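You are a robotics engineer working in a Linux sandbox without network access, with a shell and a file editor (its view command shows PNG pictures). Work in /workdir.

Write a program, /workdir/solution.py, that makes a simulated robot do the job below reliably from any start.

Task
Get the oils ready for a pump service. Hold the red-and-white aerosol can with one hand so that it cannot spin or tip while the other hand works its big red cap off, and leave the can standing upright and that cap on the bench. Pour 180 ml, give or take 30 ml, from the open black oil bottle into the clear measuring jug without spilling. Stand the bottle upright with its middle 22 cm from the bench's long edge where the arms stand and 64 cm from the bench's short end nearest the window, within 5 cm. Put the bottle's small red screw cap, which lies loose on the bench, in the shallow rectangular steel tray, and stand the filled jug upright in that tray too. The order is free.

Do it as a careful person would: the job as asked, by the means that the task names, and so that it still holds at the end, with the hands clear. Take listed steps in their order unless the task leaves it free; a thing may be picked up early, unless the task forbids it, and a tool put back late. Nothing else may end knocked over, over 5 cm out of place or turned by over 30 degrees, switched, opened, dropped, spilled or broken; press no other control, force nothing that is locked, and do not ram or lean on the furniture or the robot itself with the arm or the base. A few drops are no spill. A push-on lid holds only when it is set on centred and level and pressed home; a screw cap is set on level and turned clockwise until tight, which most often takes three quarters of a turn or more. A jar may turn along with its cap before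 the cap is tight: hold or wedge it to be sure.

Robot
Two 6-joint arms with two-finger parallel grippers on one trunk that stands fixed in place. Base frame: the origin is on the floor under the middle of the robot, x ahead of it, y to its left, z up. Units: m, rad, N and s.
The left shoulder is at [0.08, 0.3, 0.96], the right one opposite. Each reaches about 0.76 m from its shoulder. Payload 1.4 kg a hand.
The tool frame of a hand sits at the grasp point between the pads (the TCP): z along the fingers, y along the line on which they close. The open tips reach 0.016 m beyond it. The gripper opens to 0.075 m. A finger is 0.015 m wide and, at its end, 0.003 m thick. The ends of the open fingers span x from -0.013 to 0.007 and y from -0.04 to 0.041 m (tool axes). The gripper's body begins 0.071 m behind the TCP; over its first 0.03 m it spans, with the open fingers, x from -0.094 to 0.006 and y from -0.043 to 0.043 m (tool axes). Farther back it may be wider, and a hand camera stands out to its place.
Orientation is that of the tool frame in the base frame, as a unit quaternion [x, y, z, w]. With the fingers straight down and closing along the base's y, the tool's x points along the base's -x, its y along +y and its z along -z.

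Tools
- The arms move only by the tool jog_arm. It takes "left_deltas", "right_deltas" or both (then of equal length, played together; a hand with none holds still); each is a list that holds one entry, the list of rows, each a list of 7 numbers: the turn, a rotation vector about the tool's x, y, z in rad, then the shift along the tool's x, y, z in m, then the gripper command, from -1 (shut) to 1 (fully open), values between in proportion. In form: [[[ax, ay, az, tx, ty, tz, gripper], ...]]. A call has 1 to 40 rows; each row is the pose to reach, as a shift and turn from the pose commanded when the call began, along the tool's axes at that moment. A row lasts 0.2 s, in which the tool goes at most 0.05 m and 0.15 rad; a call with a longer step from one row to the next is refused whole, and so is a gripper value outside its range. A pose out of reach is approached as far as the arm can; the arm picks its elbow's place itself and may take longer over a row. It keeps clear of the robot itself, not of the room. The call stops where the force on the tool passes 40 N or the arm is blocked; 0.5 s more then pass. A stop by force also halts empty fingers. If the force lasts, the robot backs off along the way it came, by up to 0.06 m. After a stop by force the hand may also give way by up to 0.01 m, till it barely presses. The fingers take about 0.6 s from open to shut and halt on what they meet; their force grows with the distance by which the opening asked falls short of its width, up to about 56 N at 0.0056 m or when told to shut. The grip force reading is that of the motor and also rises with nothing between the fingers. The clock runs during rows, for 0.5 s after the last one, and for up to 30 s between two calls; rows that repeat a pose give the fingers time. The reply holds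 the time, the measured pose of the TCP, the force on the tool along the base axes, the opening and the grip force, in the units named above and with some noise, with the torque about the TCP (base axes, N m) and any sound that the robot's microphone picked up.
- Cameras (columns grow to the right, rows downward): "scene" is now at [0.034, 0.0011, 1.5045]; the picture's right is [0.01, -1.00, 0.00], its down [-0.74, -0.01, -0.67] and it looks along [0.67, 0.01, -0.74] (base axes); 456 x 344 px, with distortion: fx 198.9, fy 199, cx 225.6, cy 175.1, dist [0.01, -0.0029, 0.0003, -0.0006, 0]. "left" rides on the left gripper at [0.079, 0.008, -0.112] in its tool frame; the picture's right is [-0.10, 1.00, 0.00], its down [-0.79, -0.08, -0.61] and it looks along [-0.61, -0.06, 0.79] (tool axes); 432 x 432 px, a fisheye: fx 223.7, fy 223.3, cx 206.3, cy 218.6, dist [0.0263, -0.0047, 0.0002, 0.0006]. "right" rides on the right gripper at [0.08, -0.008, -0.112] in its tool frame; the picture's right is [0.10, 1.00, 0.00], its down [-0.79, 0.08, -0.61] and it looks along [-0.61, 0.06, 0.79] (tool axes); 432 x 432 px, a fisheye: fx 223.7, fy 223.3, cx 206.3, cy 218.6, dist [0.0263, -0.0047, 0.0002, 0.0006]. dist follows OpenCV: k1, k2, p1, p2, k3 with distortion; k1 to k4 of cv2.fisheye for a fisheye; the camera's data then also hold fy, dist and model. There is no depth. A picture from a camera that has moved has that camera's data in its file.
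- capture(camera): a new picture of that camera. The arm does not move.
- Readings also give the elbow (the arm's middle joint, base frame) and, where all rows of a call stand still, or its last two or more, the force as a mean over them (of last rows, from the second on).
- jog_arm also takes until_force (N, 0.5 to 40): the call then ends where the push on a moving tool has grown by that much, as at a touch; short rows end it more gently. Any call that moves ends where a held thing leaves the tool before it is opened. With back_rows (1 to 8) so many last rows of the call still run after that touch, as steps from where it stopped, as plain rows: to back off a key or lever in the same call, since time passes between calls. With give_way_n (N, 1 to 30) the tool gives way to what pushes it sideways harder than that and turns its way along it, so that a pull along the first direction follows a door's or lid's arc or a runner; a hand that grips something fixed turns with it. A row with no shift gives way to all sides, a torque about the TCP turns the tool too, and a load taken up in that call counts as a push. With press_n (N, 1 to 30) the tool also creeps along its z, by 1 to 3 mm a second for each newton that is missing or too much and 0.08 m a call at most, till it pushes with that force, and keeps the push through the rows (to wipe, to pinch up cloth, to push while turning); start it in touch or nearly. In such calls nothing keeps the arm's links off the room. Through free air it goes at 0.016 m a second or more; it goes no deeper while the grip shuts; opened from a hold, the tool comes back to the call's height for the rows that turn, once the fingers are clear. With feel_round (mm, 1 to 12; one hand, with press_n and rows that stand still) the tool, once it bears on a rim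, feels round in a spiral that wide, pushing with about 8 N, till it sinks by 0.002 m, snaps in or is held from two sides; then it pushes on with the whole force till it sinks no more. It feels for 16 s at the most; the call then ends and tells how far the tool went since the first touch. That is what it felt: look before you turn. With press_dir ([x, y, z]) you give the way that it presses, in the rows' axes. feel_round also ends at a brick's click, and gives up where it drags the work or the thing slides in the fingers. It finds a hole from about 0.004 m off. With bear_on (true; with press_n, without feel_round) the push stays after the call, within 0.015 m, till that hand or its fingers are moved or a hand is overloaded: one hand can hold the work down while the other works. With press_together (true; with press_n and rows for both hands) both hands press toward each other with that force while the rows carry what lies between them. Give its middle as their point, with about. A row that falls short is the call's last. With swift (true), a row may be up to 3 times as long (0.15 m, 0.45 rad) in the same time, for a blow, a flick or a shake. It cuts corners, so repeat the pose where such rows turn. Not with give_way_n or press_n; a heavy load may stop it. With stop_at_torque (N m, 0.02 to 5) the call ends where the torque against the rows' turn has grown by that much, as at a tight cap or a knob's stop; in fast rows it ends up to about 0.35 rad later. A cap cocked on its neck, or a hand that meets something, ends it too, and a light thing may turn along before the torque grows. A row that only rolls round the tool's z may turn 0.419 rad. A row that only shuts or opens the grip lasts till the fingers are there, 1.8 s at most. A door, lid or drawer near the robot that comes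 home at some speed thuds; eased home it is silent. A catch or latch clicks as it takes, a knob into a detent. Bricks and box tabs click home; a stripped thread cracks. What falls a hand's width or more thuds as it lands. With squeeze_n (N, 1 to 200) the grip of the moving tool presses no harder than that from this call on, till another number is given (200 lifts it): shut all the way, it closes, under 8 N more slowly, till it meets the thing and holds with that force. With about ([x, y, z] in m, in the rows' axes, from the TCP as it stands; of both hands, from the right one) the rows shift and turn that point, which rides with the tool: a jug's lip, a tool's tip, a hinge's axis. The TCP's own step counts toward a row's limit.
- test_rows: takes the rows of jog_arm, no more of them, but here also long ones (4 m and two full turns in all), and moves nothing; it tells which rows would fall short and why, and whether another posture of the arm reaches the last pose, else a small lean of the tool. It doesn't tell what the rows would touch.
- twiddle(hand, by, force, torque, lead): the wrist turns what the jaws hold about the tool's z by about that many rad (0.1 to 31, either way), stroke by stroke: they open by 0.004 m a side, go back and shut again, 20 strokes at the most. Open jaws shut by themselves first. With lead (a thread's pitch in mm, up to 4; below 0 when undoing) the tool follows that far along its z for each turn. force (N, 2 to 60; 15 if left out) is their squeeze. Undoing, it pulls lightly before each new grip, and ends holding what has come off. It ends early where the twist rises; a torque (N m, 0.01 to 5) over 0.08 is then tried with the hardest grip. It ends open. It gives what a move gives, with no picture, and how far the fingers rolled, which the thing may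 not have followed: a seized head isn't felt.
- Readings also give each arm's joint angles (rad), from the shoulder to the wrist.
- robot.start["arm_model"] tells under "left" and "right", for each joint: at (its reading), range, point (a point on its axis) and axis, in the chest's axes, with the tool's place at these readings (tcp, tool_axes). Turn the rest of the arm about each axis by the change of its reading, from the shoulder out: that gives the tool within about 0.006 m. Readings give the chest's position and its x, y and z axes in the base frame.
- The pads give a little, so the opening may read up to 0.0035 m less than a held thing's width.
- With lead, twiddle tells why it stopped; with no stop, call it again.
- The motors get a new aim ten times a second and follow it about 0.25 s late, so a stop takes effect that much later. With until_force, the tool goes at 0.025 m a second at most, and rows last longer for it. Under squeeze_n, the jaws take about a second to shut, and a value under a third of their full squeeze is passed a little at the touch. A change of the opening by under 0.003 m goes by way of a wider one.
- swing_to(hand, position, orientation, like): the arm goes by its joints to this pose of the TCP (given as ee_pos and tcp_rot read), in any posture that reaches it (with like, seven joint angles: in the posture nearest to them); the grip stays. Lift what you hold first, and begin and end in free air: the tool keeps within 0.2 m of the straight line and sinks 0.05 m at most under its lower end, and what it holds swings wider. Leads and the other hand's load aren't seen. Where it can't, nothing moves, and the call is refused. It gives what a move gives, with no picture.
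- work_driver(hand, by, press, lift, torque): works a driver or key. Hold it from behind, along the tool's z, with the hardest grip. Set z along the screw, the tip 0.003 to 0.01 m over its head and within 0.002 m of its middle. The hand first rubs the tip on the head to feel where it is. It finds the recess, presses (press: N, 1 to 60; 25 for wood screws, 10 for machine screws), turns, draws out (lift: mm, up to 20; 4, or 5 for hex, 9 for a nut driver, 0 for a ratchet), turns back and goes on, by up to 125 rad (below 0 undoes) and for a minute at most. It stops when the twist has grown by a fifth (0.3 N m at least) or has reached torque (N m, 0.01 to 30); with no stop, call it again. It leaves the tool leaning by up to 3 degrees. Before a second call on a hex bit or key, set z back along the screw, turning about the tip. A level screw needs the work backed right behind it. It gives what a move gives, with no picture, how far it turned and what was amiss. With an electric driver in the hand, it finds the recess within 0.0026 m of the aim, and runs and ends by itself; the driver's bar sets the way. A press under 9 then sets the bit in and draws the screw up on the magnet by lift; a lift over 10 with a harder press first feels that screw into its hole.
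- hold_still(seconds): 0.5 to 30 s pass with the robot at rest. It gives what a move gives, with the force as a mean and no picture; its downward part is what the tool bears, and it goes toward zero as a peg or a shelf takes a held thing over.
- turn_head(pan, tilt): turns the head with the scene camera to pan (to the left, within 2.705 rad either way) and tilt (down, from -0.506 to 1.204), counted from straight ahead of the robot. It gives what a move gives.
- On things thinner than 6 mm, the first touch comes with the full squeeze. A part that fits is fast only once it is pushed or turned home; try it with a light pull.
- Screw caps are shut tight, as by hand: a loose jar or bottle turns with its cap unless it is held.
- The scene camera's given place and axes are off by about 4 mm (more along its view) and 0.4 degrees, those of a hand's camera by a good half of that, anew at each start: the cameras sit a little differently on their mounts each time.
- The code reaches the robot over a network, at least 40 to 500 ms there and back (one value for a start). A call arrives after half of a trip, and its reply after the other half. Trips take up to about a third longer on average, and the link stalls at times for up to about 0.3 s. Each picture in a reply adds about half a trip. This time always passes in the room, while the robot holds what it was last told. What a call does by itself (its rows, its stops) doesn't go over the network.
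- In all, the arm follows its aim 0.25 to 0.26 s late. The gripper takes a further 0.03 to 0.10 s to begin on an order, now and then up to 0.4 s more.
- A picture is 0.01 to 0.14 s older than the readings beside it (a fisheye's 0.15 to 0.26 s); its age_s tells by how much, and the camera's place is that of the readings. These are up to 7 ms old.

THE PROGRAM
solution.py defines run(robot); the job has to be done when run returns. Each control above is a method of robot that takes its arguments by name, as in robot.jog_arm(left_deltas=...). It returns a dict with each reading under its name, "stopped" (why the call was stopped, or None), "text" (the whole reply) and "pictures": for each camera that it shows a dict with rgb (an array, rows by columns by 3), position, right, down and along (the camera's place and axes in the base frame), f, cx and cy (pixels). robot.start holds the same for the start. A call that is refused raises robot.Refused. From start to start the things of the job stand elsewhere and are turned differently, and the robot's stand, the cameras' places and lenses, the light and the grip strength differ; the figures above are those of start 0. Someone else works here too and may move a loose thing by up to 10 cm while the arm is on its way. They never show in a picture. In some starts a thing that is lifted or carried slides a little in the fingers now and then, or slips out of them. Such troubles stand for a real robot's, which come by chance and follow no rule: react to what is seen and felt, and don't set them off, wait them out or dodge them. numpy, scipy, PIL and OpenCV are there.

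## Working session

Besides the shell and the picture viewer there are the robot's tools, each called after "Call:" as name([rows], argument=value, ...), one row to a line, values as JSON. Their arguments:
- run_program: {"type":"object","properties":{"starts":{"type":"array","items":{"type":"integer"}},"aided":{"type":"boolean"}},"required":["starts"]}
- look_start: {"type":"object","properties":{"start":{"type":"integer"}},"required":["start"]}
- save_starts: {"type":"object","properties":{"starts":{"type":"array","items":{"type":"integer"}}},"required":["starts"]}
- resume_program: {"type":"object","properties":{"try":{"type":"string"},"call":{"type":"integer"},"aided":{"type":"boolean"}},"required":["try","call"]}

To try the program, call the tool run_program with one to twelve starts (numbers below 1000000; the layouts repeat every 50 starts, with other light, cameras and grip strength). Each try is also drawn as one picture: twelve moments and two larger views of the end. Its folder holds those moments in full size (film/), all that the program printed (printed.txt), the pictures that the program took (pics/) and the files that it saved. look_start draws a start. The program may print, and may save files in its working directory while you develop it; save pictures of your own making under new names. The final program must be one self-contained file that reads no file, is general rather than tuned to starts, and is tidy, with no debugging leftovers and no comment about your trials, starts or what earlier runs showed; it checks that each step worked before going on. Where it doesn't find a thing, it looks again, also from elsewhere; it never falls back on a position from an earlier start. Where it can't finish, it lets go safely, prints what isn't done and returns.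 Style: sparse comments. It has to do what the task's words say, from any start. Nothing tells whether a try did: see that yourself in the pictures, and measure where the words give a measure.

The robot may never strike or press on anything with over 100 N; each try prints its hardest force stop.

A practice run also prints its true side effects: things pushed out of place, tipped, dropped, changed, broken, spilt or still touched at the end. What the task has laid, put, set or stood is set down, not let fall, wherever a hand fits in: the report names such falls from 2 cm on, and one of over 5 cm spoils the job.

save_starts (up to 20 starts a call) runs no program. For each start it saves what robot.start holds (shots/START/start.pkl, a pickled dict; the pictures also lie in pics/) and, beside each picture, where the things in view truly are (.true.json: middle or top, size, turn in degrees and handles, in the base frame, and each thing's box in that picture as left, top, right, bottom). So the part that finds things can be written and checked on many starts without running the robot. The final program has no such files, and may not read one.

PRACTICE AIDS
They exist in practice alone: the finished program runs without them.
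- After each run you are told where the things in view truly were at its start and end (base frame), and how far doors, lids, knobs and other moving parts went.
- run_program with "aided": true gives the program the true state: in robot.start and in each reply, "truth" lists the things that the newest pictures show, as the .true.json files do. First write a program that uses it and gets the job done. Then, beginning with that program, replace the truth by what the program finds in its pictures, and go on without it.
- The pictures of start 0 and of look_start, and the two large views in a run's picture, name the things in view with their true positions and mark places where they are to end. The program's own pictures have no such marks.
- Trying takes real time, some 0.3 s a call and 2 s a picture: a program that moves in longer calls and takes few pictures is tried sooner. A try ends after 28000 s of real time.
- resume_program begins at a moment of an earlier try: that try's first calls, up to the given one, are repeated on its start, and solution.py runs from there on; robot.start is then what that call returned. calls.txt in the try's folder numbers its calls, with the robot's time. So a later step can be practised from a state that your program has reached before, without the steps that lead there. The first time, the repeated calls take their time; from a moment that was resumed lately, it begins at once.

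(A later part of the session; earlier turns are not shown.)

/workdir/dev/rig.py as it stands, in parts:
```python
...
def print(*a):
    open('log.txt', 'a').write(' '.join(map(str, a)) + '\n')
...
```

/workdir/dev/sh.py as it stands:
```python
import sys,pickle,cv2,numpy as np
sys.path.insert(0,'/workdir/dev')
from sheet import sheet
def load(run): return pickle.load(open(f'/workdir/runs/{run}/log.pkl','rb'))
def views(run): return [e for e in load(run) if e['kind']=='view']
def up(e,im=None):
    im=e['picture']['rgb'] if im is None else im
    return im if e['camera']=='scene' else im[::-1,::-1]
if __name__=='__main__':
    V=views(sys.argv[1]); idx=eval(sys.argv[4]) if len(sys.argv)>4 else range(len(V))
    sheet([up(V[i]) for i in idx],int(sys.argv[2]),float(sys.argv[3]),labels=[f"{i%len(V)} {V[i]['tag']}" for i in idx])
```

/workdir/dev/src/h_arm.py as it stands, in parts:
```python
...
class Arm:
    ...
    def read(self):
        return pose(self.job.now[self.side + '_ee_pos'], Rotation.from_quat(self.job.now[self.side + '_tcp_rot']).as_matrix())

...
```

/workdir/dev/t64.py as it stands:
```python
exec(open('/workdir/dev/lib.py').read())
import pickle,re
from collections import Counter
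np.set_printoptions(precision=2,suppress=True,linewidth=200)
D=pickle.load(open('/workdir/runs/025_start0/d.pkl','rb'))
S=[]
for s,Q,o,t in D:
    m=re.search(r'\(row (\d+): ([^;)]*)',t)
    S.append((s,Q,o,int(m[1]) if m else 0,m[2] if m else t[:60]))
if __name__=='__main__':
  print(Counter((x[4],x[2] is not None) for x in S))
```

```bash
cd /workdir; cat dev/src/i_look.py
```

```text
# ---------------------------------------------------------------- keeping track of the bench

LEAST = {'can': 0.28, 'open can': 0.24, 'big cap': 0.28, 'small cap': 0.3, 'bottle': 0.27, 'jug': 0.27, 'tray': 0.3}
SLIDE = 0.022


class Lookout:
    """Knows where the things are, and moves the arms about to keep it so."""

    def __init__(self, robot):
        self.robot, self.now = robot, robot.start
        self.calibration = Calibration()
        self.arms = {side: Arm(self, side) for side in SIDES}
        self.things, self.clutter = {}, []
        self.votes, self.alarms = np.zeros(len(JUG_TURNS)), set()

    def other(self, arm):
        return self.arms[SIDES[arm.side == 'left']]

    def holder(self, name):
        return next((arm for arm in self.arms.values() if arm.held is not None and arm.held is self.things.get(name)), None)

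    def standing(self, without=None):
        return [thing for name, thing in self.things.items() if thing is not without and not self.holder(name)]

    def space(self, arm, without=None):
        return Space(self.standing(without) + self.clutter, self.other(arm).balls())

    def in_tray(self, thing, margin=0.):
        tray = self.things.get('tray')
        return tray not in (None, thing) and (np.abs((thing.at - tray.at) @ turn(2, tray.yaw))[:2] < np.array([TRAY_X, TRAY_Y]) - margin).all()

    def travel(self, arm, goal):
        arm.follow(self.space(arm).route(arm.side, arm.aim, goal, arm.hand(), arm.held is not None))

    def park(self, arm):
        rest = fk(arm.side, [1.1 if arm.side == 'left' else -1.1, -0.3, 1.7, 0.9, 0, 0])
        if (arm.held is None or arm.held.kind == 'big cap') and np.abs(offset(arm.aim, rest)).max() > 0.05:
            arm.trim = np.zeros(6)
            self.travel(arm, rest)

    def vantages(self, arm, point, azimuths, ranges, elevations, steeper=0.2):
        """Hand poses whose camera sees a point a little below the fingertips, and how good each is."""
        azimuth, distance, elevation = grid(azimuths, ranges, elevations).T
        eyes = point - distance[:, None] * aimed(azimuth, elevation)[..., 2]
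        R = aimed(azimuth, elevation + steeper)
        poses = pose(eyes - R @ CAMERA_ON_HAND, R)
        score = self.space(arm).rate(arm.side, poses[:, None], arm.hand(), 0.05)
        sight = eyes[:, None] + (point - eyes)[:, None] * np.linspace(0, 0.9, 12)[:, None]
        others = Space([thing for thing in self.standing() if apart(thing.at, point) > 0.02 and thing.kind != 'tray'])
        return poses, np.where(score > 0.01, score - 0.5 * np.maximum(0.05 - others.gap(sight, 0), 0), -1)

    def overlook(self, arm, point, azimuth, elevation=0.75, distance=0.27):
        azimuths = azimuth + np.linspace(-1.2, 1.2, 13)
        ranges, elevations = [0.27, 0.32, 0.38], [0.5, 0.65, 0.8, 0.95]
        poses, score = self.vantages(arm, point, azimuths, ranges, elevations)
        score -= np.abs(grid(azimuths, ranges, elevations) - [azimuth, distance, elevation]) @ [0.015, 0.05, 0.02]
        if score.max() < -0.5:
            raise Cramped('no place to look from')
        note('overlook', *grid(azimuths, ranges, elevations)[score.argmax()])  #D
        self.travel(arm, poses[score.argmax()])
        arm.wait(1)

    def snap(self, arm=None, subject=None):
        """A picture from a hand's camera, or from the head's, with what the robot itself covers of it."""
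        camera = arm.side if arm else 'scene'
        reply = self.robot.capture(camera=camera)
        view = View(reply['pictures'][camera])
        if arm:
            view.T = self.calibration.hand_camera(camera, arm.q, view.read)
            view.free = view.without([apply(view.T @ np.linalg.inv(view.read) @ arm.read, part) for part in hand_solids(arm.width)])
        else:
            view.T = self.calibration.scene_camera(view.read)
        for each in self.arms.values():
            if each is not arm:
                view.covers += arm_solids(each.side, ik(each.side, each.pose), each.width)
            if each.held not in (None, subject):
                view.covers.append(apply(each.pose @ each.hold, skin(each.held.kind)))
        note_view(self, camera, reply, view)  #D
        return view

    def solids(self, without=None):
        return [apply(thing.frame, skin(thing.kind)) for thing in self.standing(without) if thing.kind not in ('jug', 'tray')]

    def sight(self, view, thing):
        far = np.linalg.norm(thing.middle - view.eye) + 0.03
        return Sight(view, [cover for cover in view.covers + self.solids(thing) if np.linalg.norm(cover.mean(0) - view.eye) < far])

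    def bench_map(self):
        """The bench's top as the head's camera saw it at the start, and where it was in view."""
        self.scene.T = self.calibration.scene_camera(self.scene.read)
        known = (PLANE[..., 0] > self.edge + 0.01) & (PLANE[..., 0] < self.edge + 0.9) & (PLANE[..., 1] > self.end + 0.02) & self.scene.inside(PLANE)
        return sample(log_grey(self.scene.rgb), self.scene.project(PLANE), cv2.INTER_CUBIC), known

    def register(self, arm, view):
        """Aligns a hand's picture with the bench's map and learns the arm's errors from it."""
        bench, known = self.bench_map()
        free, view.free = view.free, view.without(view.covers + self.solids())
        found = self.calibration.count(arm.side) > 1 and align(view, view.T, bench, known, self.scene.eye)
        found = found or align(view, align_roughly(view, bench, known), bench, known, self.scene.eye)
        view.free = free
        if not found:
            note('register failed')  #D
            return False
        note('register', offset(view.T, found[0]) * [1, 1, 1, .0573, .0573, .0573])  #D
        before = self.calibration.offsets(arm.side).copy()
        self.calibration.add(arm.side, arm.q, view.read, found[0], found[1], found[2] @ np.kron(np.eye(2), self.scene.T[:3, :3]))
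        arm.aim = fk(arm.side, ik(arm.side, arm.aim) + self.calibration.offsets(arm.side) - before)
        view.T = self.calibration.hand_camera(arm.side, arm.q, view.read)
        LOG[-1]['T'] = view.T  #D
        return True

    def vacant(self, thing, places):
        """The places on the bench where no other thing stands."""
        others = Space([other for other in self.standing(thing) if other.kind != 'tray'])
        room = 0.015 if thing.kind == 'tray' else 0.6 * BLOCKS[thing.kind][0, 2:5].max()
        return places[(others.gap(places[:, None], room) > 0) & (places[:, 0] > self.edge)]

    def candidates(self, view, thing):
        """Where in the arms' reach the head's camera sees something like this thing."""
        pitch = PITCH[thing.kind]
        places = grid(np.arange(self.edge + 0.02, self.edge + 0.37, pitch), np.arange(-0.55, 0.55, pitch), [BENCH_Z])
        finds = Sight(view, view.covers + self.solids(thing)).search(thing, self.vacant(thing, places), 4)
        note('candidates', thing.kind, *[told(find) for find in finds])  #D
        return [find.thing for find in finds if find.quality > 0.8 * LEAST[thing.kind]]

    def track(self, sight, thing, lift=0.):
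        """The thing's best fit: near its place, or else as far off as someone may have moved it."""
        def around(radius):
            steps = grid(*[np.arange(-radius, radius + 1e-6, PITCH[thing.kind])] * 2, [0])
            return thing.at + steps[np.linalg.norm(steps, axis=1) <= radius]

        least = LEAST[thing.kind]
        find = sight.search(thing, around(0.02), 2)[0] if thing.kind == 'jug' else sight.refine(thing, 0.006, lift)
        if find.quality < least + 0.1:
            far = sight.search(thing, self.vacant(thing, around(0.135)))[0]
            note('   far', told(far))  #D
            if far.share > 0.5 and far.quality > max(least, find.quality) + (0.08 if apart(far.thing.at, thing.at) > 0.025 else 0):
                return far
        return find

    def lean_votes(self, strength):
        self.votes = strength * np.exp(-(wrap(JUG_TURNS - self.things['jug'].yaw) / 0.15) ** 2)

    def vote(self, sight, at):
        """Adds a view's say on which way the jug is turned, and tells whether that is settled."""
        jug, self.votes = self.things['jug'], self.votes + sight.jug_turn(at)
        jug.yaw = JUG_TURNS[self.votes.argmax()]
        return self.votes.max() - self.votes[np.abs(wrap(JUG_TURNS - jug.yaw)) > 0.4].max() > 0.3

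    def update(self, view, thing, trust, lift=0.):
        """Takes a thing's place from a view, as far as that is trusted. Tells whether it is 'there', 'moved', 'missing' or 'hidden'."""
        sight, least = self.sight(view, thing), LEAST[thing.kind]
        if not lift:
            thing.at[2] = BENCH_Z + TRAY_FLOOR * self.in_tray(thing)
        if sight.match(sight.cues(thing), thing.frame[None], 0.002)[1, 0] < (0.3 if trust == 1 else 0.55):
            return 'hidden'
        find = self.track(sight, thing, lift)
        note('  ', thing.kind, told(find), 'shift', find.thing.at - thing.at, 'trust', trust)  #D
        if find.quality < least:
            return 'missing' if trust == 1 or find.quality < 0.5 * least else 'hidden'
        shift, twist = find.thing.at - thing.at, wrap(find.thing.yaw - thing.yaw, np.pi)
        moved_off = np.linalg.norm(shift) > 0.025 or abs(twist) > 0.4
        share = 1 if moved_off or trust == 1 else trust * min((find.quality - least) / 0.2, 1)
        thing.at, thing.yaw = thing.at + share * shift, thing.yaw + share * twist
        if moved_off and thing.kind == 'jug':
            self.lean_votes(0.1)
        if moved_off or trust:
            thing.sure = trust > 0 and (thing.kind != 'jug' or self.vote(sight, find.thing.at))
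        return 'moved' if moved_off else 'there'

    def review(self, arm, focus=None, head=True):
        """Looks over the bench with a hand's camera and the head's; tells whether all is as it was thought to be."""
        view = self.snap(arm)
        trust = 0.5 * (arm.held is None and self.register(arm, view))
        states = {thing: self.update(view, thing, 1 if thing is focus else trust) if thing is focus or np.linalg.norm(thing.middle - view.eye) < 0.45 else 'hidden'
                  for thing in self.standing()}
        if states.get(focus) == 'hidden':
            states[focus] = 'missing'
        if head and 'hidden' in states.values():
            view = self.snap()
            states.update({thing: self.update(view, thing, 0) for thing, state in states.items() if state == 'hidden'})
        missing = {thing for thing, state in states.items() if state == 'missing' and (thing is focus or thing not in self.alarms)}
        self.alarms |= missing
        for thing in missing:
            thing.sure = False
        note('review', *[f'{t.kind}:{s}' for t, s in states.items() if s in ('moved', 'missing')])  #D
        return not missing and 'moved' not in states.values()

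    def confirm(self, arm, thing):
        """A close look that refines a thing's place as this hand sees it."""
        state = self.update(self.snap(arm), thing, 1, 0.004)
        thing.sure &= state == 'there'
        return state == 'there'

    def reseat(self, arm, cameras, play):
        """Finds how a held thing sits in the fingers, where it has some play and may have slid or swung; tells whether it was seen."""
        thing, frame, pinch = arm.held, arm.pose @ arm.hold, np.linalg.inv(arm.hold)[:3, 3]
        cues, sigma, slides = cues_of(thing), np.array([play, play, 0.008, 0.001, 0.001]), np.linspace(0, 0.08, 5)
        if thing.kind == 'jug' and thing.oil:
            cues, sigma, slides = cues + [replace(JUG_MARKS, weight=0.25)], np.array([0.001, 0.001, 0.005, 0.06, 0.06]), [0, 0.01, 0.02]
        elif thing.kind in ('jug', 'small cap'):
            self.snap(arm)  #D
            return False
        sights = [self.sight(self.snap(camera, thing), replace(thing, at=frame[:3, 3])) for camera in cameras]

        def seats(x):
            R = rot(np.c_[x[:, 3:], np.zeros(len(x))])
            return pose(x[:, :3] + pinch - R @ pinch, R)

        def match(x, sharp):
            return sum(sight.match(cues, frame @ seats(x), sharp) for sight in sights)

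        def merit(x, sharp):
            return match(x, sharp)[0] - 0.005 * np.minimum(np.square(x / sigma), [9, 9, 5, 9, 9]).sum(1)

        fits = np.array([climb(merit, [0, 0, -slide, 0, 0], sigma, 0.007) for slide in slides])
        best = fits[[merit(fits, 0.001).argmax()]]
        note('spot', thing.kind, best[0], *[told2(sight, cues, frame @ seats(best)) for sight in sights], merit(fits, 0.001))  #D
        if Find(thing, *match(best, 0.001)[:, 0]).quality < 0.7 * LEAST[thing.kind]:
            return False
        arm.hold, arm.slid = arm.hold @ seats(best)[0], arm.slid - best[0, 2]
        return True

    def check_hold(self, arm, cameras, play):
        seen = self.reseat(arm, cameras, play)
        if arm.slid > SLIDE:
            raise Trouble(f'the {arm.held.kind} has slid in the fingers')
        return seen

    def locate(self, thing):
        """Looks for a thing at its last place from several sides, then wherever the head's camera sees its like."""
        free = [arm for arm in self.arms.values() if arm.held is None]

        def seen():
            arm = min(free, key=lambda arm: apart(BASE[arm.side], thing.at))
            if len(free) == 2:
                self.park(self.other(arm))
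            for azimuth in np.array([0, -1.3, 0.9, -0.6]) * np.sign(BASE[arm.side][1]):
                try:
                    self.overlook(arm, thing.middle, azimuth, 0.85)
                except Cramped:
                    continue
                before = self.votes
                self.review(arm, thing, head=False)
                if thing.sure or (azimuth and self.votes is before):
                    break
            return thing.sure

        if not free or seen():
            return thing.sure
        last = thing.at, thing.yaw
        for arm in free:
            self.park(arm)
        for guess in self.candidates(self.snap(), thing):
            thing.at, thing.yaw = guess.at, guess.yaw
            if apart(guess.at, last[0]) > 0.03 and seen():
                return True
        thing.at, thing.yaw = last
        return False

    def clear_doubts(self):
        for thing in self.standing():
            if not thing.sure and not self.locate(thing):
                note('NOT FOUND', thing.kind)  #D
                if thing.kind in ('jug', 'tray'):
                    raise Trouble(f'the {thing.kind} was not found')

    def measure_bench(self):
        views = self.scene, self.aside
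        for view in views:
            view.T = self.calibration.scene_camera(view.read)
        self.edge = bench_edge(self.scene)
        self.end = np.mean([bench_end(view, self.edge) for view in views])
        self.goal = np.array([self.edge + 0.22, self.end + 0.64, BENCH_Z])
        note('edges', np.array([self.edge - TRUTH.get('edge', 0), self.end - TRUTH.get('end', 0)]))  #D

    def look_about(self):
        """Finds the bench's edges and, roughly, the things, with the head's camera."""
        self.now = self.robot.turn_head(pan=-0.5, tilt=0.95)
        self.now = self.robot.hold_still(seconds=0.5)
        self.aside = self.snap()
        self.now = self.robot.turn_head(pan=0, tilt=1.0)
        self.now = self.robot.hold_still(seconds=0.5)
        views = [self.snap() for _ in range(3)]
        scene = self.scene = views[-1]
        scene.rgb = np.mean([view.rgb for view in views], 0)
        self.measure_bench()
        self.things = {}
        for kind in ('can', 'bottle', 'small cap', 'tray', 'jug'):
            guesses = self.candidates(scene, Thing(kind, self.goal))
            if not guesses:
                raise Trouble(f'the {kind} was not found')
            self.things[kind] = guesses[0]
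        scene.free = scene.without(scene.covers + self.solids())

    def calibrate(self, arm):
        sign = np.sign(BASE[arm.side][1])
        for y, azimuth in ((0.3, 0), (0.06, -1.3), (0.08, -0.3), (0.3, 0.7), (0.2, -0.8), (0.4, -0.3), (0.15, 0.3)):
            self.overlook(arm, np.array([self.edge + 0.17, sign * y, BENCH_Z + 0.06]), sign * azimuth, 0.85, 0.33)
            self.review(arm, head=False)
            if self.calibration.count(arm.side) >= 4:
                break
        self.park(arm)
        if self.calibration.count(arm.side) < 2:
            raise Trouble(f"the {arm.side} hand's pictures do not match the bench")

    def survey(self):
        self.look_about()
        self.clutter = [Thing('clutter', np.array([self.edge, 0, BENCH_Z]))]
        for arm in self.arms.values():
            self.calibrate(arm)
        self.measure_bench()
        self.clear_doubts()
        far = np.max([thing.at for thing in self.things.values()], 0)
        self.clutter = [Thing('clutter', np.array([far[0] + 0.17, 0, BENCH_Z])), Thing('clutter', np.array([0, far[1] + 0.2, BENCH_Z]), np.pi / 2)]
```

```bash
cd /workdir; cat dev/src/k_job.py dev/src/z_debug.py
```

```text
# ---------------------------------------------------------------- the job

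TARGET_ML = 180
WINDOW = -1.35


class Job(Handler):
    def __init__(self, robot):
        super().__init__(robot)
        self.failures, self.can_home = Counter(), None

    # The can

    def can_places(self):
        spots, distance = spots_round(self.things['can'].at if self.can_home is None else self.can_home, [0.015, 0.03])
        crowding = np.maximum(0.13 - np.linalg.norm(spots - self.goal, axis=1), 0)
        frames, merit = frames_at(spots, -0.3 * distance - 0.6 * crowding, np.array([0, -0.2, 0.2]))
        return frames, merit - merit.max() - 0.02 * np.abs(bearing(frames[:, :3, 0]))

    def meeting(self, holder, puller, grasp):
        """The holder's pose that lets both hands reach the can; grasp is the puller's pose on the can."""
        sign = 1 if holder.side == 'right' else -1
        x, y, z, azimuth, lean = grid(np.arange(0.26, 0.5, 0.04), [-0.14, -0.08, -0.02, 0.04], np.arange(0.87, 1.08, 0.04),
                                      np.arange(1.3, 2.05, 0.15), [0.15, 0.3, 0.45]).T
        frames = pose(np.c_[x, sign * y, z], turn(2, sign * azimuth) @ turn(1, lean) @ turn(2, -bearing(np.linalg.inv(holder.hold)[:3, 2])))
        held, pulls, axis = frames @ np.linalg.inv(holder.hold), frames @ grasp, frames[:, :3, 2]
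        back = frames[:, :3, :3] @ heading(bearing(grasp[:3, 2]))
        holds, pulls = np.stack([held, moved(held, -0.06 * axis)], 1), np.stack([moved(pulls, -0.09 * back), pulls, moved(pulls, 0.1 * axis)], 1)
        easy = (slack(ik(holder.side, holds)).min(1) > 0.15) & (slack(ik(puller.side, pulls)).min(1) > 0.15)
        space = Space(self.standing() + self.clutter)
        score = np.minimum(space.rate(holder.side, holds[easy], holder.hand(), 0.05), space.rate(puller.side, pulls[easy], hand_balls(OPEN), 0.05))
        if score.max() < 0.01:
            raise Cramped('no room for both hands at the can')
        score -= (0.1 * np.maximum(self.edge + 0.04 - x, 0) + 0.02 * z + 0.005 * lean)[easy]
        note('meet', score.max(), frames[easy][score.argmax(), :3, 3], lean[easy][score.argmax()])  #D
        return held[easy][score.argmax()]

    def pull_cap(self, holder, puller):
        azimuth = bearing(np.linalg.inv(holder.hold)[:3, 2]) + np.pi
        grasp = pose((BIG_CAP_FOOT + 0.028) * UP - 0.007 * heading(azimuth), aimed(azimuth, 0.7))
        self.travel(holder, self.meeting(holder, puller, grasp))
        holder.settle(0.003)
        can = holder.pose @ holder.hold
        way, axis = 0.09 * can[:3, :3] @ heading(azimuth), can[:3, 2]
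        puller.opening = puller.clearance = OPEN
        self.travel(puller, moved(can @ grasp, -way))
        puller.way = way @ puller.aim[:3, :3]
        for back, play in ((0.5, 0.007), (0, 0.004)):
            puller.settle()
            puller.wait(1)
            if not self.check_hold(holder, [puller], play):
                raise Trouble('the big cap was not seen on the can')
            puller.slide(moved(holder.pose @ holder.hold @ grasp, -back * way))
        puller.settle(0.003, 1)
        self.snap(puller)  #D
        puller.jaws(0.)
        note('closed', 'big cap', puller.width)  #D
        if abs(puller.width - 2 * CAN_R) > 0.005:
            raise Trouble('the fingers missed the big cap')

        def span():
            return (puller.pose - holder.pose)[:3, 3] @ axis

        before, puller.lost, puller.slid = span(), False, 0.
        for arm, pull in itertools.islice(itertools.cycle([(puller, 0.03), (holder, -0.022)]), 8):
            arm.slide(moved(arm.aim, pull * axis), 0.005)
            if span() - before > 0.065:
                break
        if span() - before < 0.05 or abs(puller.width - 2 * CAN_R) > 0.012 or not holder.gripping:
            raise Trouble('the big cap did not come off')
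        holder.held.kind = 'open can'
        puller.held = self.things['big cap'] = Thing('big cap', can[:3, 3])
        puller.hold = np.linalg.inv(moved(grasp, -BIG_CAP_FOOT * UP))
        puller.way = np.array([0.02, 0, -0.07]) @ aimed(0., 0.7)
        self.snap(puller)  #D
        puller.slide(moved(puller.aim, -way), 0.015)

    def put_can_back(self):
        if holder := self.holder('can'):
            self.park(self.other(holder))
            self.place(holder, self.can_places)
            self.park(holder)

    def uncap(self, need):
        can = self.things['can']
        if can.kind == 'can':
            self.put_can_back()
            holder = self.pick(can, can_grips(), ('right', 'left'), need)
            if self.can_home is None:
                self.can_home = can.at.copy()
            self.pull_cap(holder, self.other(holder))
        self.put_can_back()
        if puller := self.holder('big cap'):
            self.place(puller, lambda: self.free_places(self.things['big cap']))
            self.park(puller)

    # The bottle

    def bottle_places(self):
        spots, distance = spots_round(self.goal, [0.013, 0.025])
        return frames_at(spots, -0.45 * distance, AZIMUTHS)

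    def turn_bottle(self, need):
        """Lifts the bottle by its neck and stands it where a hand can take it by its narrow side."""
        bottle, right, grips, necks = self.things['bottle'], self.arms['right'], bottle_grips(), neck_grips()
        spots = np.vstack([spots_round(centre, [0.04, 0.08])[0] for centre in (bottle.at, self.goal)])
        spots = spots[spots[:, 0] > self.edge + 0.08]
        frames, merit = frames_at(spots, -0.08 * np.linalg.norm(spots - bottle.at, axis=1), AZIMUTHS[::2])
        space, paths = self.space(right, bottle), approaches(frames @ grips.poses[1], frames[:, :3, :3] @ grips.ways[1])
        ease = np.minimum(space.rate('right', paths, hand_balls(OPEN)), space.gap(apply(frames, skin('bottle')), 0)) + merit
        best = np.argsort(-ease)[:40]
        options = np.concatenate([frames[best], frames[best] @ pose([0, 0, 0], turn(2, np.pi))]), np.tile(ease[best] - 0.04, 2)
        arm = self.holder('bottle') or self.pick(bottle, necks, ('right',), need, self.usable(bottle, necks, lambda: options, 0.01))
        self.place(arm, lambda: options)

    def take_bottle(self, need):
        bottle, arm = self.things['bottle'], self.holder('bottle')
        if arm and arm.width > 0.045 and arm.slid < SLIDE:
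            return arm
        self.clear_doubts()
        if arm or self.choose_grip(bottle, bottle_grips(), ('right',), need + 0.003) is None:
            self.turn_bottle(need)
        return self.pick(bottle, bottle_grips(), ('right',), need - 0.003)

    def pour_poses(self, arm, azimuth, sense, tilts):
        """Tool poses that tip the held bottle over its broad side, with the mouth above the jug."""
        tool = np.linalg.inv(arm.hold)
        tool = pose([0, 0, 0], turn(2, -np.pi * (tool[0, 2] < 0))) @ tool
        across = sense * heading(azimuth + np.pi / 2)
        upright = np.cos(np.minimum(tilts, np.pi / 2))[:, None]
        mouth = self.things['jug'].at + (JUG_H + 0.075 + 0.165 * upright ** 2) * UP - (0.024 + 0.1 * np.maximum(1 - tilts[:, None] / 0.8, 0)) * across
        R = turn(2, azimuth) @ turn(0, -sense * tilts)
        return pose(mouth - R @ (MOUTH * UP), R) @ tool

    def plan_pour(self, arm, watcher):
        """Which way the bottle is tipped, and from where the other hand's camera watches the level."""
        tilts, jug = np.radians([0, 25, 50, 70, 90, 107]), self.things['jug']
        options = grid(AZIMUTHS - np.pi, [1, -1])
        paths = np.array([self.pour_poses(arm, azimuth, sense, tilts) for azimuth, sense in options])
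        score = Space(self.standing() + self.clutter).rate(arm.side, paths, arm.hand(), 0.02)
        score += Space(self.standing(jug) + self.clutter).rate(arm.side, paths, arm.hand(), 0.05)
        poses, sight = self.vantages(watcher, jug.at + 0.02 * UP, AZIMUTHS, [0.28, 0.32], [0.36, 0.45], 0.33)
        glare = np.exp(-np.square(wrap(bearing(poses[:, :3, 2]) - WINDOW) / 0.5))
        sight -= np.tile([0, 0.004, 0.004, 0.008], len(AZIMUTHS)) + 0.025 * glare
        good = np.argsort(-sight)[:40]
        poses, sight, best = poses[good], sight[good], (0, None)
        for k in np.argsort(-score):
            if score[k] + sight[0] <= best[0]:
                break
            centres, radii = arm_balls(arm.side, ik(arm.side, paths[k]), arm.hand())
            swept = Space([], (centres.reshape(-1, 3), np.tile(radii, len(tilts))))
            watch = np.minimum(sight, swept.rate(watcher.side, poses[:, None], watcher.hand(), 0.05))
            if min(score[k], watch.max()) > 0.005 and score[k] + watch.max() > best[0]:
                best = score[k] + watch.max(), (*options[k], poses[watch.argmax()])
        note('pour plan', best[0], best[1] and best[1][:2], best[1] and best[1][2][:3, 3], best[1] and bearing(best[1][2][:3, 2]))  #D
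        return best[1]

    def shift_jug(self, need):
        """Stands the jug in the open, where both arms reach it."""
        jug, grips, left = self.things['jug'], jug_grips(), self.arms['left']
        spots = self.free_places(jug, left)
        self.pick(jug, grips, ('left',), need, self.usable(jug, grips, lambda: spots, 0.025))
        self.place(left, lambda: self.free_places(jug, left))

    def line_up(self, arm, watcher, need):
        """Brings the bottle beside the jug, above its rim, and the watching hand to its post; gives the way to tip."""
        jug = self.things['jug']
        for _ in range(5):
            self.clear_doubts()
            watcher.opening = OPEN
            plan = self.plan_pour(arm, watcher)
            if plan is None:
                self.shift_jug(need)
                continue
            azimuth, sense, post = plan
            ready = self.pour_poses(arm, azimuth, sense, np.zeros(1))[0]
            raised = moved(arm.aim, (ready - arm.aim)[2, 3] * UP)
            self.park(watcher)
            for stop in [raised] * int(slack(ik(arm.side, raised)) > 0) + [ready]:
                self.travel(arm, stop)
            self.overlook(watcher, jug.middle, bearing(post[:3, 2]))
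            if self.review(watcher, jug):
                self.travel(watcher, post)
                return azimuth, sense
        raise Trouble('the jug is not where it was seen')

    def pour(self, arm, need):
        watcher, jug = self.other(arm), self.things['jug']
        azimuth, sense = self.line_up(arm, watcher, need)
        tilt, levels, feet = 0., [], []

        def tip(end, step):
            nonlocal tilt
            start, tilt = tilt, end
            tilts = np.linspace(start, end, 2 + int(abs(end - start) / step))[1:]
            arm.play(self.pour_poses(arm, azimuth, sense, np.radians(tilts)), self.weight(arm.held))

        def gauge():
            band = oil_band(self.snap(watcher), jug.at, max(jug.oil, 0.002) + 0.009)
            if band:
                feet.append(band[0])
                jug.oil = band[1] - np.median(feet)
            elif jug.oil > 0.012:
                jug.sure = False
                raise Trouble('the jug was lost from sight while pouring')
            levels.append((self.now['clock'], self.poured))
            note('pour', self.now['clock'], tilt, self.poured)  #D

        def fill():
            del levels[:]
            gauge()
            while True:
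                (then, was), (now, level) = levels[-3:][0], levels[-1]
                rate = max(level - was, 0) / max(now - then, 0.1)
                if level + rate * (0.3 + 0.18 * (now - then)) > TARGET_ML - 3 or tilt > 112:
                    return tilt
                wanted = np.clip((TARGET_ML - level) / 4, 7, 18)
                tip(tilt + (np.clip((wanted - rate) / 8, 0, 1) if level else 2 if tilt < 86 else 1), 1.1)
                gauge()

        try:
            arm.settle(0.004, 2)
            for end, step in ((55, 3), (72, 2)):
                self.check_hold(arm, [None, watcher], 0.004)
                tip(end, step)
                arm.settle(0.003, 2)
            self.check_hold(arm, [None, watcher], 0.004)
            tip(76, 2)
            if self.update(self.snap(), jug, 0) == 'moved':
                raise Trouble('the jug was moved')
            for _ in range(3):
                reached = fill()
                tip(74, 5)
                arm.wait(5)
                gauge()
                if self.poured > TARGET_ML - 12 or reached > 112:
                    break
                tip(reached - 2, 2)
        finally:
            if arm.gripping:
                tip(min(tilt, 70), 6)
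                tip(0, 4)
        self.park(watcher)

    def fill_jug(self, need):
        self.pour(self.take_bottle(need), need)
        if self.poured < TARGET_ML - 22:
            raise Trouble('too little oil came out')

    def stand_bottle(self, need):
        bottle, necks = self.things['bottle'], neck_grips()
        arm = self.holder('bottle') or self.pick(bottle, necks, ('right',), need, self.usable(bottle, necks, self.bottle_places, 0.01))
        self.place(arm, self.bottle_places)
        self.park(arm)

    # The tray

    def tray_places(self, along, across):
        spots = apply(self.things['tray'].frame, grid(np.r_[along, np.negative(along)], across, [TRAY_FLOOR]))
        return frames_at(spots, np.zeros(len(spots)), AZIMUTHS)

    def stow(self, name, grips, places, need):
        thing, arm, tray = self.things[name], self.holder(name), self.things['tray']
        if arm is None:
            tray.sure = False
            arm = self.pick(thing, grips, ('left',), need, self.usable(thing, grips, places, 0.025))
        self.place(arm, places)
        thing.sure = False
        self.clear_doubts()

    def stow_cap(self, need):
        """If the left hand has no room to take the cap even once the bottle is done with, the cap or the jug is moved first."""
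        cap, grips, left, right = self.things['small cap'], small_cap_grips(), self.arms['left'], self.arms['right']

        def places():
            return self.tray_places([0.058], [-0.022, 0, 0.022])

        if not self.holder('small cap'):
            self.clear_doubts()
            self.park(right)
            if self.choose_grip(cap, grips, ('left',), need + 0.004, self.usable(cap, grips, places, 0.025)) is None:
                if not self.failures[self.stow_cap]:
                    raise Cramped('no room to take the small cap yet')
                spots = self.free_places(cap, left)
                relay = (cap, grips, ('right',), need, self.usable(cap, grips, lambda: spots, 0.025))
                if self.choose_grip(*relay):
                    self.pick(*relay)
                elif apart(cap.at, self.things['jug'].at) < 0.2:
                    self.shift_jug(need)
        if right.held is cap:
            self.place(right, lambda: self.free_places(cap, left))
            self.park(right)
        self.stow('small cap', grips, places, need)

    def stow_jug(self, need):
        self.stow('jug', jug_grips(), lambda: self.tray_places([0.02, 0.026], [0]), need)

    # The whole

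    def undone(self):
        """The steps that are still open, with their names and the things that they take in hand."""
        things, held = self.things, self.holder
        filled = self.poured >= TARGET_ML - 22
        steps = [(self.stow_cap, 'putting the small cap in the tray', ('small cap',), self.in_tray(things['small cap'], 0.01)),
                 (self.uncap, 'taking the cap off the can', ('can', 'big cap'), things['can'].kind == 'open can'),
                 (self.fill_jug, 'pouring the oil', () if filled else ('bottle',), filled),
                 (self.stand_bottle, 'standing the bottle in its place', ('bottle',), apart(things['bottle'].at, self.goal) < 0.036),
                 (self.stow_jug, 'standing the jug in the tray', ('jug',), self.in_tray(things['jug'], 0.04))]
        return [(step, name, any(map(held, takes))) for step, name, takes, done in steps if not done or any(map(held, takes))]

    def attempt(self, action, *arguments):
        """Runs an action and gives its trouble, if any, once the hands are safe again."""
        try:
            action(*arguments)
        except (Trouble, self.robot.Refused) as trouble:
            note('TROUBLE', trouble, [f.name for f in traceback.extract_tb(trouble.__traceback__)])  #D
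            if action != self.recover:
                any(self.attempt(self.recover) is None for _ in range(3))
            return trouble

    def inspect(self):
        for thing in self.standing():
            thing.sure = False
        self.clear_doubts()

    def work(self):
        """Takes the open steps in turn; one that fails waits for the others and is tried with less clearance."""
        failures, cramped, inspected = self.failures, Counter(), False
        waits = {self.stand_bottle: {self.fill_jug}, self.stow_jug: {self.fill_jug, self.stow_cap}}
        for _ in range(40):
            steps = {step: busy for step, _, busy in self.undone() if failures[step] < 6}
            steps = [(not busy, failures[step], i, step) for i, (step, busy) in enumerate(steps.items())
                     if not waits.get(step, set()) & set(steps) or (busy and step == self.stow_jug)]
            if not steps:
                if inspected:
                    return
                self.attempt(self.inspect)
                inspected = True
                continue
            step, inspected = min(steps)[-1], False
            self.alarms.clear()
            note('==', step.__name__)  #D
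            trouble = self.attempt(step, 0.008 - 0.004 * min(cramped[step], 3))
            failures[step] += trouble is not None
            cramped[step] += isinstance(trouble, Cramped)
            if trouble is None:
                cramped.clear()
            if failures[step] >= 6 and not self.empty_hands():
                return

    def rise(self):
        for arm in self.arms.values():
            arm.follow([fk(arm.side, ik(arm.side, arm.aim) - np.outer(np.linspace(0.05, 0.75, 13), np.eye(6)[1]))])
            self.park(arm)

    def empty_hands(self):
        self.attempt(self.put_can_back)
        for arm in self.arms.values():
            if arm.held is not None:
                self.attempt(self.place, arm, lambda: self.free_places(arm.held))
            self.attempt(self.park, arm)
        return all(arm.held is None for arm in self.arms.values())


def run(robot):
    job = Job(robot)
    trouble = job.attempt(job.rise) or job.attempt(job.survey) and job.attempt(job.survey)
    if trouble:
        print(f'Nothing is done: {trouble}.')
        return
    job.work()
    job.empty_hands()
    for _, name, _ in job.undone():
        print(f'Not done: {name}.')
    for name, thing in job.things.items():
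        if not thing.sure:
            print(f'Not seen standing in its place at the end: the {name}.')
    print(f'The jug holds about {job.poured:.0f} ml.')


import pickle, traceback, time
LOG, TRUTH, JOB = [], {}, []
HALF = {'can': .081, 'open can': .081, 'big cap': .023, 'small cap': .011, 'bottle': .1115, 'jug': .0725, 'tray': .011}


def show(a):
    if isinstance(a, (tuple, list)): return '(' + ' '.join(map(show, a)) + ')'
    if isinstance(a, np.ndarray): return '[' + ' '.join('%.1f' % (1000 * v) for v in a.ravel()) + ']'
    return '%.4g' % a if isinstance(a, float) else str(a)


def note(*a):
    open('log.txt', 'a').write(' '.join(map(show, a)) + '\n')


def told(find):
    kind = find.thing.kind; t = TRUTH.get(kind.replace('open ', '')); s = '%.2f/%.2f' % (find.quality, find.share)
    if t is None: return s + show(find.thing.at)
    per = {'jug': 2 * np.pi, 'bottle': np.pi, 'tray': np.pi}.get(kind)
    return s + '<%.0f %.0f %.0f%s>' % (*(1e3 * (find.thing.at + HALF[kind] * UP - t[:3])), ' %.0fd' % np.degrees(wrap(find.thing.yaw - t[3], per)) if per else '')


def told2(sight, cues, frames):
    return '%.2f/%.2f' % tuple(sight.match(cues, frames, 0.001)[:, 0])


def note_move(arm, part):
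    now, s = arm.job.now, arm.side
    e = offset(arm.pose, arm.aim) * [1, 1, 1, .0573, .0573, .0573]
    who = [f.name for f in traceback.extract_stack()[-8:-4]]
    LOG.append(dict(kind='move', side=s, commands=ik(s, part), q=ik(s, arm.read), load=arm.load, held=arm.held and arm.held.kind, hold=arm.hold, clock=now['clock'], who=who, opening=arm.opening, force=now[s + '_force'], torque=now[s + '_wrist_torque']))
    note('   ~', s[0] + 'S' * (traceback.extract_stack()[-3].name == 'swing'), who[-2] + '.' + who[-1], now['clock'], arm.pose[:3, 3], 'e', e, 'F', now[s + '_force'], 'w', arm.width, now['stopped'] or '', now.get('heard') or '')
    if now['stopped']: note('STOP', now['stopped'], now['text'][:300])
    if now.get('heard'): note('HEARD', now['heard'])


def note_view(job, camera, reply, view):
    seen = {}; tag = '.'.join(f.name for f in traceback.extract_stack()[-4:-2])
    for t in reply.get('truth', []):
        if t['name'].startswith('front'): TRUTH['edge'], TRUTH['end'] = t['top'][0] - .125, t['top'][1] - .73
        if 'centre' not in t or 'size' not in t: continue
        k = {'motor oil bottle': 'bottle', 'measuring jug': 'jug', 'penetrating oil can': 'can', 'steel parts tray': 'tray'}.get(t['name'])
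        if t['name'] == 'lid': k = 'big cap' if t['size'][0] > .05 else 'small cap'
        if k is None: continue
        yaw = np.radians(t['yaw'])
        seen[k] = TRUTH[k] = np.r_[np.array(t['centre']) - (k == 'jug') * .012 * heading(yaw), yaw, t.get('tilt', 0)]
    LOG.append(dict(kind='view', camera=camera, tag=tag, picture=reply['pictures'][camera], T=view.T, truth=dict(TRUTH), seen=seen, clock=job.now['clock'], now={k: v for k, v in job.now.items() if k not in ('pictures', 'text', 'truth')},
                    x=job.calibration.x.copy(), things={k: (t.kind, t.at.copy(), t.yaw, t.oil) for k, t in job.things.items()},
                    arms={s: dict(q=ik(s, a.pose), held=a.held and a.held.kind, hold=a.hold, width=a.width) for s, a in job.arms.items()}))
    held = [(a.held.kind, seen[k][:3] - apply(a.pose @ a.hold, HALF[k] * UP[None])[0], 'tilt', seen[k][4]) for a in job.arms.values() for k in seen if a.held is not None and a.held is job.things.get(k)]
    note('view', sum(e['kind'] == 'view' for e in LOG) - 1, camera, tag, *held)


plain_run = run


def run(robot):
    try:
        plain_run(robot)
    except Exception:
        note('CRASH', traceback.format_exc()); print('CRASH')
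    note('cpu', time.process_time())
    pickle.dump(LOG, open('log.pkl', 'wb'))
```

```bash
cd /workdir; export OMP_NUM_THREADS=1 OPENBLAS_NUM_THREADS=1; cat dev/lib.py; cat dev/e24.py | head -60; cat > dev/t65.py <<'E'
exec(open('/workdir/dev/t64.py').read().replace("if __name__=='__main__':","if 0:"))
print(Counter((x[4],x[2] is not None) for x in S))
seen=set()
for s,Q,o,t in D:
    k=re.sub(r'[\d.-]+','#',t)[:400]
    if k not in seen:
        seen.add(k); print(t[:500]); print()
for s,Q,o,n,why in S:
    if 'joint' in why or 'pose' in why: print(s,n,why,Q[n-2],Q[n-1])
E
python dev/t65.py | head -80
```

```text
import sys,glob,time,os; sys.path.insert(0,'/workdir/dev')
from sh import *
for f in sorted(glob.glob('/workdir/dev/src/[a-i]_*.py')): exec(compile(open(f).read(),f,'exec'))
np.set_printoptions(precision=1,suppress=True,linewidth=200)
def note(*a): pass
def mk(e,T=None):
    v=View(e['picture']); v.T=e['T'] if T is None else T; solids=[]; v.covers=[]
    for s,a in e['arms'].items():
        if s==e['camera']:
            tool=pose(e['now'][s+'_ee_pos'],Rotation.from_quat(e['now'][s+'_tcp_rot']).as_matrix())
            solids+=[apply(v.T@np.linalg.inv(v.read)@tool,part) for part in hand_solids(a['width'])]
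        else: v.covers+=arm_solids(s,a['q'],a['width'])
    v.free=v.without(solids)
    return v
def rq(now,side):
    raw,m=now[side+'_joint angles'],-1 if side=='left' else 1
    return np.array([m*raw[0],raw[1],raw[3],raw[4],m*(raw[5]-np.pi/2),m*raw[6]])

def sight(v,at,others=()):
    d=np.linalg.norm(at+.05*UP-v.eye)
    return Sight(v,[c for c in v.covers+[apply(t.frame,skin(t.kind)) for t in others] if np.linalg.norm(c.mean(0)-v.eye)<d])
def survey(V):
    v=mk(V[3]); v.rgb=np.mean([V[i]['picture']['rgb'] for i in (1,2,3)],0).astype('f4'); return v
RUNS=sorted(p.split('/')[-1] for p in glob.glob('/workdir/runs/01[02]_*'))
def err(f,t):
    per={'jug':2*np.pi,'bottle':np.pi,'tray':np.pi}.get(f.thing.kind)
    return '%.2f/%.2f [%4.0f%4.0f%s]'%(f.quality,f.share,*(1e3*(f.thing.at[:2]-t[:2])),'%4.0f°'%np.degrees(wrap(f.thing.yaw-t[3],per)) if per else '')
def crop(v,p,half,size=400,marks=(),gain=1):
    z=(p-v.eye)/np.linalg.norm(p-v.eye); x=np.cross(z,UP); x/=np.linalg.norm(x); y=np.cross(z,x)
    g=np.linspace(-half,half,size); im=np.clip(gain*sample(v.rgb,v.project(p+g[None,:,None]*x+g[:,None,None]*y),cv2.INTER_CUBIC),0,255).astype('u1')
    for cues,T,col in marks:
        e=np.linalg.inv(T)@np.r_[v.eye,1]
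        for c in cues:
            k=np.ones(len(c.points),bool) if c.faces is None else np.not_equal(*((f*(e[:3]-c.points)).sum(1)>0 for f in c.faces))
            r=apply(T,c.points[k])-v.eye; r=r/(r@z)[:,None]*np.linalg.norm(p-v.eye)
            for a,b in zip(r@x,r@y): cv2.circle(im,(int(round((a+half)/2/half*(size-1))),int(round((b+half)/2/half*(size-1)))),1,col,-1)
    return im
import pickle,time
def run(robot):
    now=robot.start; D=[]; rng=np.random.default_rng(1)
    rest={s:np.array([1.1 if s=='left' else -1.1,-0.3,1.7,0.9,0,0]) for s in SIDES}
    def go(s,T): return robot.swing_to(hand=s,position=T[:3,3].tolist(),orientation=Rotation.from_matrix(T[:3,:3]).as_quat().tolist())
    for s in SIDES:
        T=pose(now[s+'_ee_pos'],Rotation.from_quat(now[s+'_tcp_rot']).as_matrix()); go(s,fk(s,ik(s,T)-.75*np.eye(6)[1])); go(s,fk(s,rest[s]))
    def test(s,q,other):
        Q=rest[s]+np.outer(np.linspace(0,1,41)[1:]**.7,q-rest[s]); L=np.linalg.inv(fk(s,rest[s]))@fk(s,Q)
        try: text=robot.test_rows(**{s+'_deltas':[np.c_[rotvec(L[:,:3,:3]),L[:,:3,3],np.ones(40)].tolist()]})['text']
        except robot.Refused as e: text='REFUSED '+str(e)
        D.append((s,Q,other,text))
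    def target(s,lo,hi,roll):
        while True:
            T=pose(rng.uniform(lo,hi),aimed(rng.uniform(-3.1,3.1),rng.uniform(-.1,1.4),roll*rng.uniform(-1,1))); q=ik(s,T)
            if slack(q)>-.03: return q
    try:
        for k in range(420):
            s=SIDES[k%6==5]; m=1 if s=='left' else -1
            if k%2: q=target(s,[.1,-.25 if m>0 else -.3,.8],[.45,.3 if m>0 else .25,1.25],.3)
            else: q=target(s,[.15,-.5,.8],[.8,.5,1.25],1.9*(k%4==0))
            test(s,q,None)
        for T in (pose([.4,-.08,1.08],aimed(1.5,.4)),pose([.45,0,1.1],aimed(.5,.3,1.5))):
            try: go('right',T)
            except robot.Refused: print('refused'); continue
            for k in range(50): test('left',target('left',T[:3,3]-[.12,.12,.1],T[:3,3]+.1,.2),ik('right',T))
    finally: pickle.dump(D,open('d.pkl','wb'))
Counter({('every row is in reach', False): 361, ('every row is in reach', True): 72, ("the arm would meet the robot's body", False): 35, ('the arm would meet the other arm', True): 27, ('joint 4 at its end (1 is at the shoulder', False): 10, ('joint 6 at its end (1 is at the shoulder', False): 5, ('the arm would meet the other arm', False): 5, ('joint 4, 6 at its end (1 is at the shoulder', False): 2, ("the arm can't take that pose from this posture", False): 2, ('joint 4 at its end (1 is at the shoulder', True): 1})
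every row is in reach

right hand would fall short: row 32 (row 32: joint 6 at its end (1 is at the shoulder); short by 0.008 m and 3.456 rad; another posture of the arm reaches the last pose)

right hand would fall short: row 36, 37, 38, 39, 40 (row 36: the arm would meet the robot's body; short by 0.004 m and 0.017 rad; no clear posture reaches the last pose from here)

right hand would fall short: row 40 (row 40: the arm would meet the robot's body; short by 0.013 m and 0.017 rad; no clear posture reaches the last pose from here)

left hand would fall short: row 30, 31, 32, 33, 34, 35, 36, 37, 38, 39, 40 (row 30: joint 4, 6 at its end (1 is at the shoulder); short by 0.01 m and 3.246 rad; another posture of the arm reaches the last pose)

left hand would fall short: row 23, 24, 25, 26, 27, 28, 29, 30, 31, 32, 33, 34, 35, 36, 37, 38, 39, 40 (row 23: the arm would meet the robot's body; short by 0.004 m and 0.035 rad; no clear posture reaches the last pose from here)

left hand would fall short: row 36, 37, 38, 39, 40 (row 36: joint 6 at its end (1 is at the shoulder); short by 0.007 m and 2.653 rad; another posture of the arm reaches the last pose)

left hand would fall short: row 28, 29, 30, 31, 32, 33, 34, 35, 36, 37, 38, 39, 40 (row 28: the arm would meet the robot's body; short by 0.006 m and 0.017 rad; no clear posture reaches the last pose from here; it does with the tool turned by [0.087, 0.506, -0.052] rad about the base axes)

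left hand would fall short: row 38, 39, 40 (row 38: the arm would meet the other arm; short by 0.03 m and 0.035 rad; no clear posture reaches the last pose from here; it does with the tool turned by [-0.122, -0.14, -0.175] rad about the base axes)

right hand would fall short: row 35, 36, 37, 38, 39, 40 (row 35: joint 6 at its end (1 is at the shoulder); short by 0.005 m and 2.74 rad; no clear posture reaches the last pose from here; it does with the tool turned by [0.0, -0.262, -0.052] rad about the base axes)

left hand would fall short: row 33, 34, 35, 36, 37, 38, 39, 40 (row 33: the arm would meet the robot's body; short by 0.011 m and 0.035 rad; no clear posture reaches the last pose from here; it does with the tool turned by [-0.209, 0.384, -0.279] rad about the base axes)

left hand would fall short: row 38, 39, 40 (row 38: the arm would meet the robot's body; short by 0.007 m and 0.0 rad; no clear posture reaches the last pose from here)

left hand would fall short: row 34 (row 34: joint 4 at its end (1 is at the shoulder); short by 0.014 m and 3.927 rad; another posture of the arm reaches the last pose)

left hand would fall short: row 37 (row 37: joint 4, 6 at its end (1 is at the shoulder); short by 0.007 m and 3.56 rad; another posture of the arm reaches the last pose)

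left hand would fall short: row 33, 34, 35, 36, 37, 38, 39, 40 (row 33: joint 4 at its end (1 is at the shoulder); short by 0.01 m and 3.421 rad; another posture of the arm reaches the last pose)

left hand would fall short: row 40 (row 40: the arm would meet the robot's body; short by 0.004 m and 0.017 rad; no clear posture reaches the last pose from here; it does with the tool turned by [-0.14, 0.017, -0.209] rad about the base axes)

left hand would fall short: row 18, 19, 20, 21, 22, 23, 24, 25, 26, 27, 28, 29, 30, 31, 32, 33, 34, 35, 36, 37, 38, 39, 40 (row 18: the arm would meet the robot's body; short by 0.005 m and 0.035 rad; no clear posture reaches the last pose from here)

right hand would fall short: row 35, 36, 37, 38, 39, 40 (row 35: the arm would meet the robot's body; short by 0.008 m and 0.017 rad; no clear posture reaches the last pose from here)

left hand would fall short: row 39, 40 (row 39: the arm would meet the robot's body; short by 0.012 m and 0.017 rad; no clear posture reaches the last pose from here)

left hand would fall short: row 40 (row 40: joint 4 at its end (1 is at the shoulder); short by 0.009 m and 0.017 rad; no clear posture reaches the last pose from here; it does with the tool turned by [-0.14, -0.209, -0.087] rad about the base axes)

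right hand would fall short: row 40 (row 40: the arm would meet the robot's body; short by 0.023 m and 0.052 rad; no clear posture reaches the last pose from here; it does with the tool turned by [-0.175, -0.017, -0.192] rad about the base axes)

left hand would fall short: row 40 (row 40: the arm can't take that pose from this posture; short by 0.011 m and 4.206 rad; another posture of the arm reaches the last pose)

left hand would fall short: row 40 (row 40: the arm would meet the robot's body; short by 0.007 m and 0.017 rad; no clear posture reaches the last pose from here)

left hand would fall short: row 39, 40 (row 39: the arm would meet the robot's body; short by 0.004 m and 0.035 rad; no clear posture reaches the last pose from here; it does with the tool turned by [-0.175, 0.087, -0.175] rad about the base axes)

left hand would fall short: row 37, 38, 39, 40 (row 37: joint 6 at its end (1 is at the shoulder); short by 0.006 m and 2.688 rad; another posture of the arm reaches the last pose)

left hand would fall short: row 37, 38, 39, 40 (row 37: the arm would meet the robot's body; short by 0.026 m and 0.035 rad; no clear posture reaches the last pose from here)

left hand would fall short: row 36, 37, 38, 39, 40 (row 36: the arm would meet the robot's body; short by 0.011 m and 0.017 rad; no clear posture reaches the last pose from here)

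left hand would fall short: row 34, 35, 36, 37, 38, 39, 40 (row 34: the arm would meet the robot's body; short by 0.006 m and 0.017 rad; no clear posture reaches the last pose from here)

left hand would fall short: row 32, 33, 34, 35, 36, 37, 38, 39, 40 (row 32: the arm would meet the robot's body; short by 0.004 m and 0.017 rad; no clear posture reaches the last pose from here)

right hand would fall short: row 37, 38, 39, 40 (row 37: the arm would meet the robot's body; short by 0.018 m and 0.052 rad; no clear posture reaches the last pose from here; it does with the tool turned by [-0.07, 0.436, 0.279] rad about the base axes)

left hand would fall short: row 29, 30, 31, 32, 33, 34, 35, 36, 37, 38, 39, 40 (row 29: the arm would meet the robot's body; short by 0.007 m and 0.017 rad; another posture of the arm reaches the last pose)

left hand would fall short: row 33, 34, 35, 36, 37, 38, 39, 40 (row 33: the arm would meet the robot's body; short by 0.009 m and 0.017 rad; no clear posture reaches the last pose from here)

left hand would fall short: row 36, 37, 38, 39, 40 (row 36: the arm would meet the robot's body; short by 0.007 m and 0.035 rad; no clear posture reaches the last pose from here; it does with the tool turned by [-0.087, 0.035, -0.244] rad about the base axes)

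left hand would fall short: row 25, 26, 27, 28, 29, 30, 31, 32, 33, 34, 35, 36, 37, 38, 39, 40 (row 25: the arm would meet the robot's body; short by 0.008 m and 0.122 rad; no clear posture reaches the last pose from here)

left hand would fall short: row 40 (row 40: the arm would meet the robot's body; short by 0.01 m and 4.398 rad; another posture of the arm reaches the last pose)

right hand would fall short: row 39, 40 (row 39: the arm would meet the other arm; short by 0.016 m and 0.035 rad; no clear posture reaches the last pose from here; it does with the tool turned by [0.384, 0.244, 0.262] rad about the base axes)

right hand would fall short: row 39, 40 (row 39: the arm would meet the robot's body; short by 0.005 m and 0.017 rad; no clear posture reaches the last pose from here; it does with the tool turned by [-0.017, -0.017, 0.262] rad about the base axes)

left hand would fall short: row 40 (row 40: the arm would meet the other arm; short by 0.004 m and 0.0 rad; no clear posture reaches the last pose from here; it does with the tool turned by [0.017, 0.017, -0.262] rad about the base axes)

right hand would fall short: row 38, 39, 40 (row 38: the arm would meet the robot's body; short by 0.015 m and 0.017 rad; no clear posture reaches the last pose from here)

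left hand would fall short: row 27, 28, 29, 30, 31, 32, 33, 34, 35, 36, 37, 38, 39, 40 (row 27: the arm would meet the robot's body; short by 0.009 m and 0.052 rad; no clear posture reaches the last pose from here)
```

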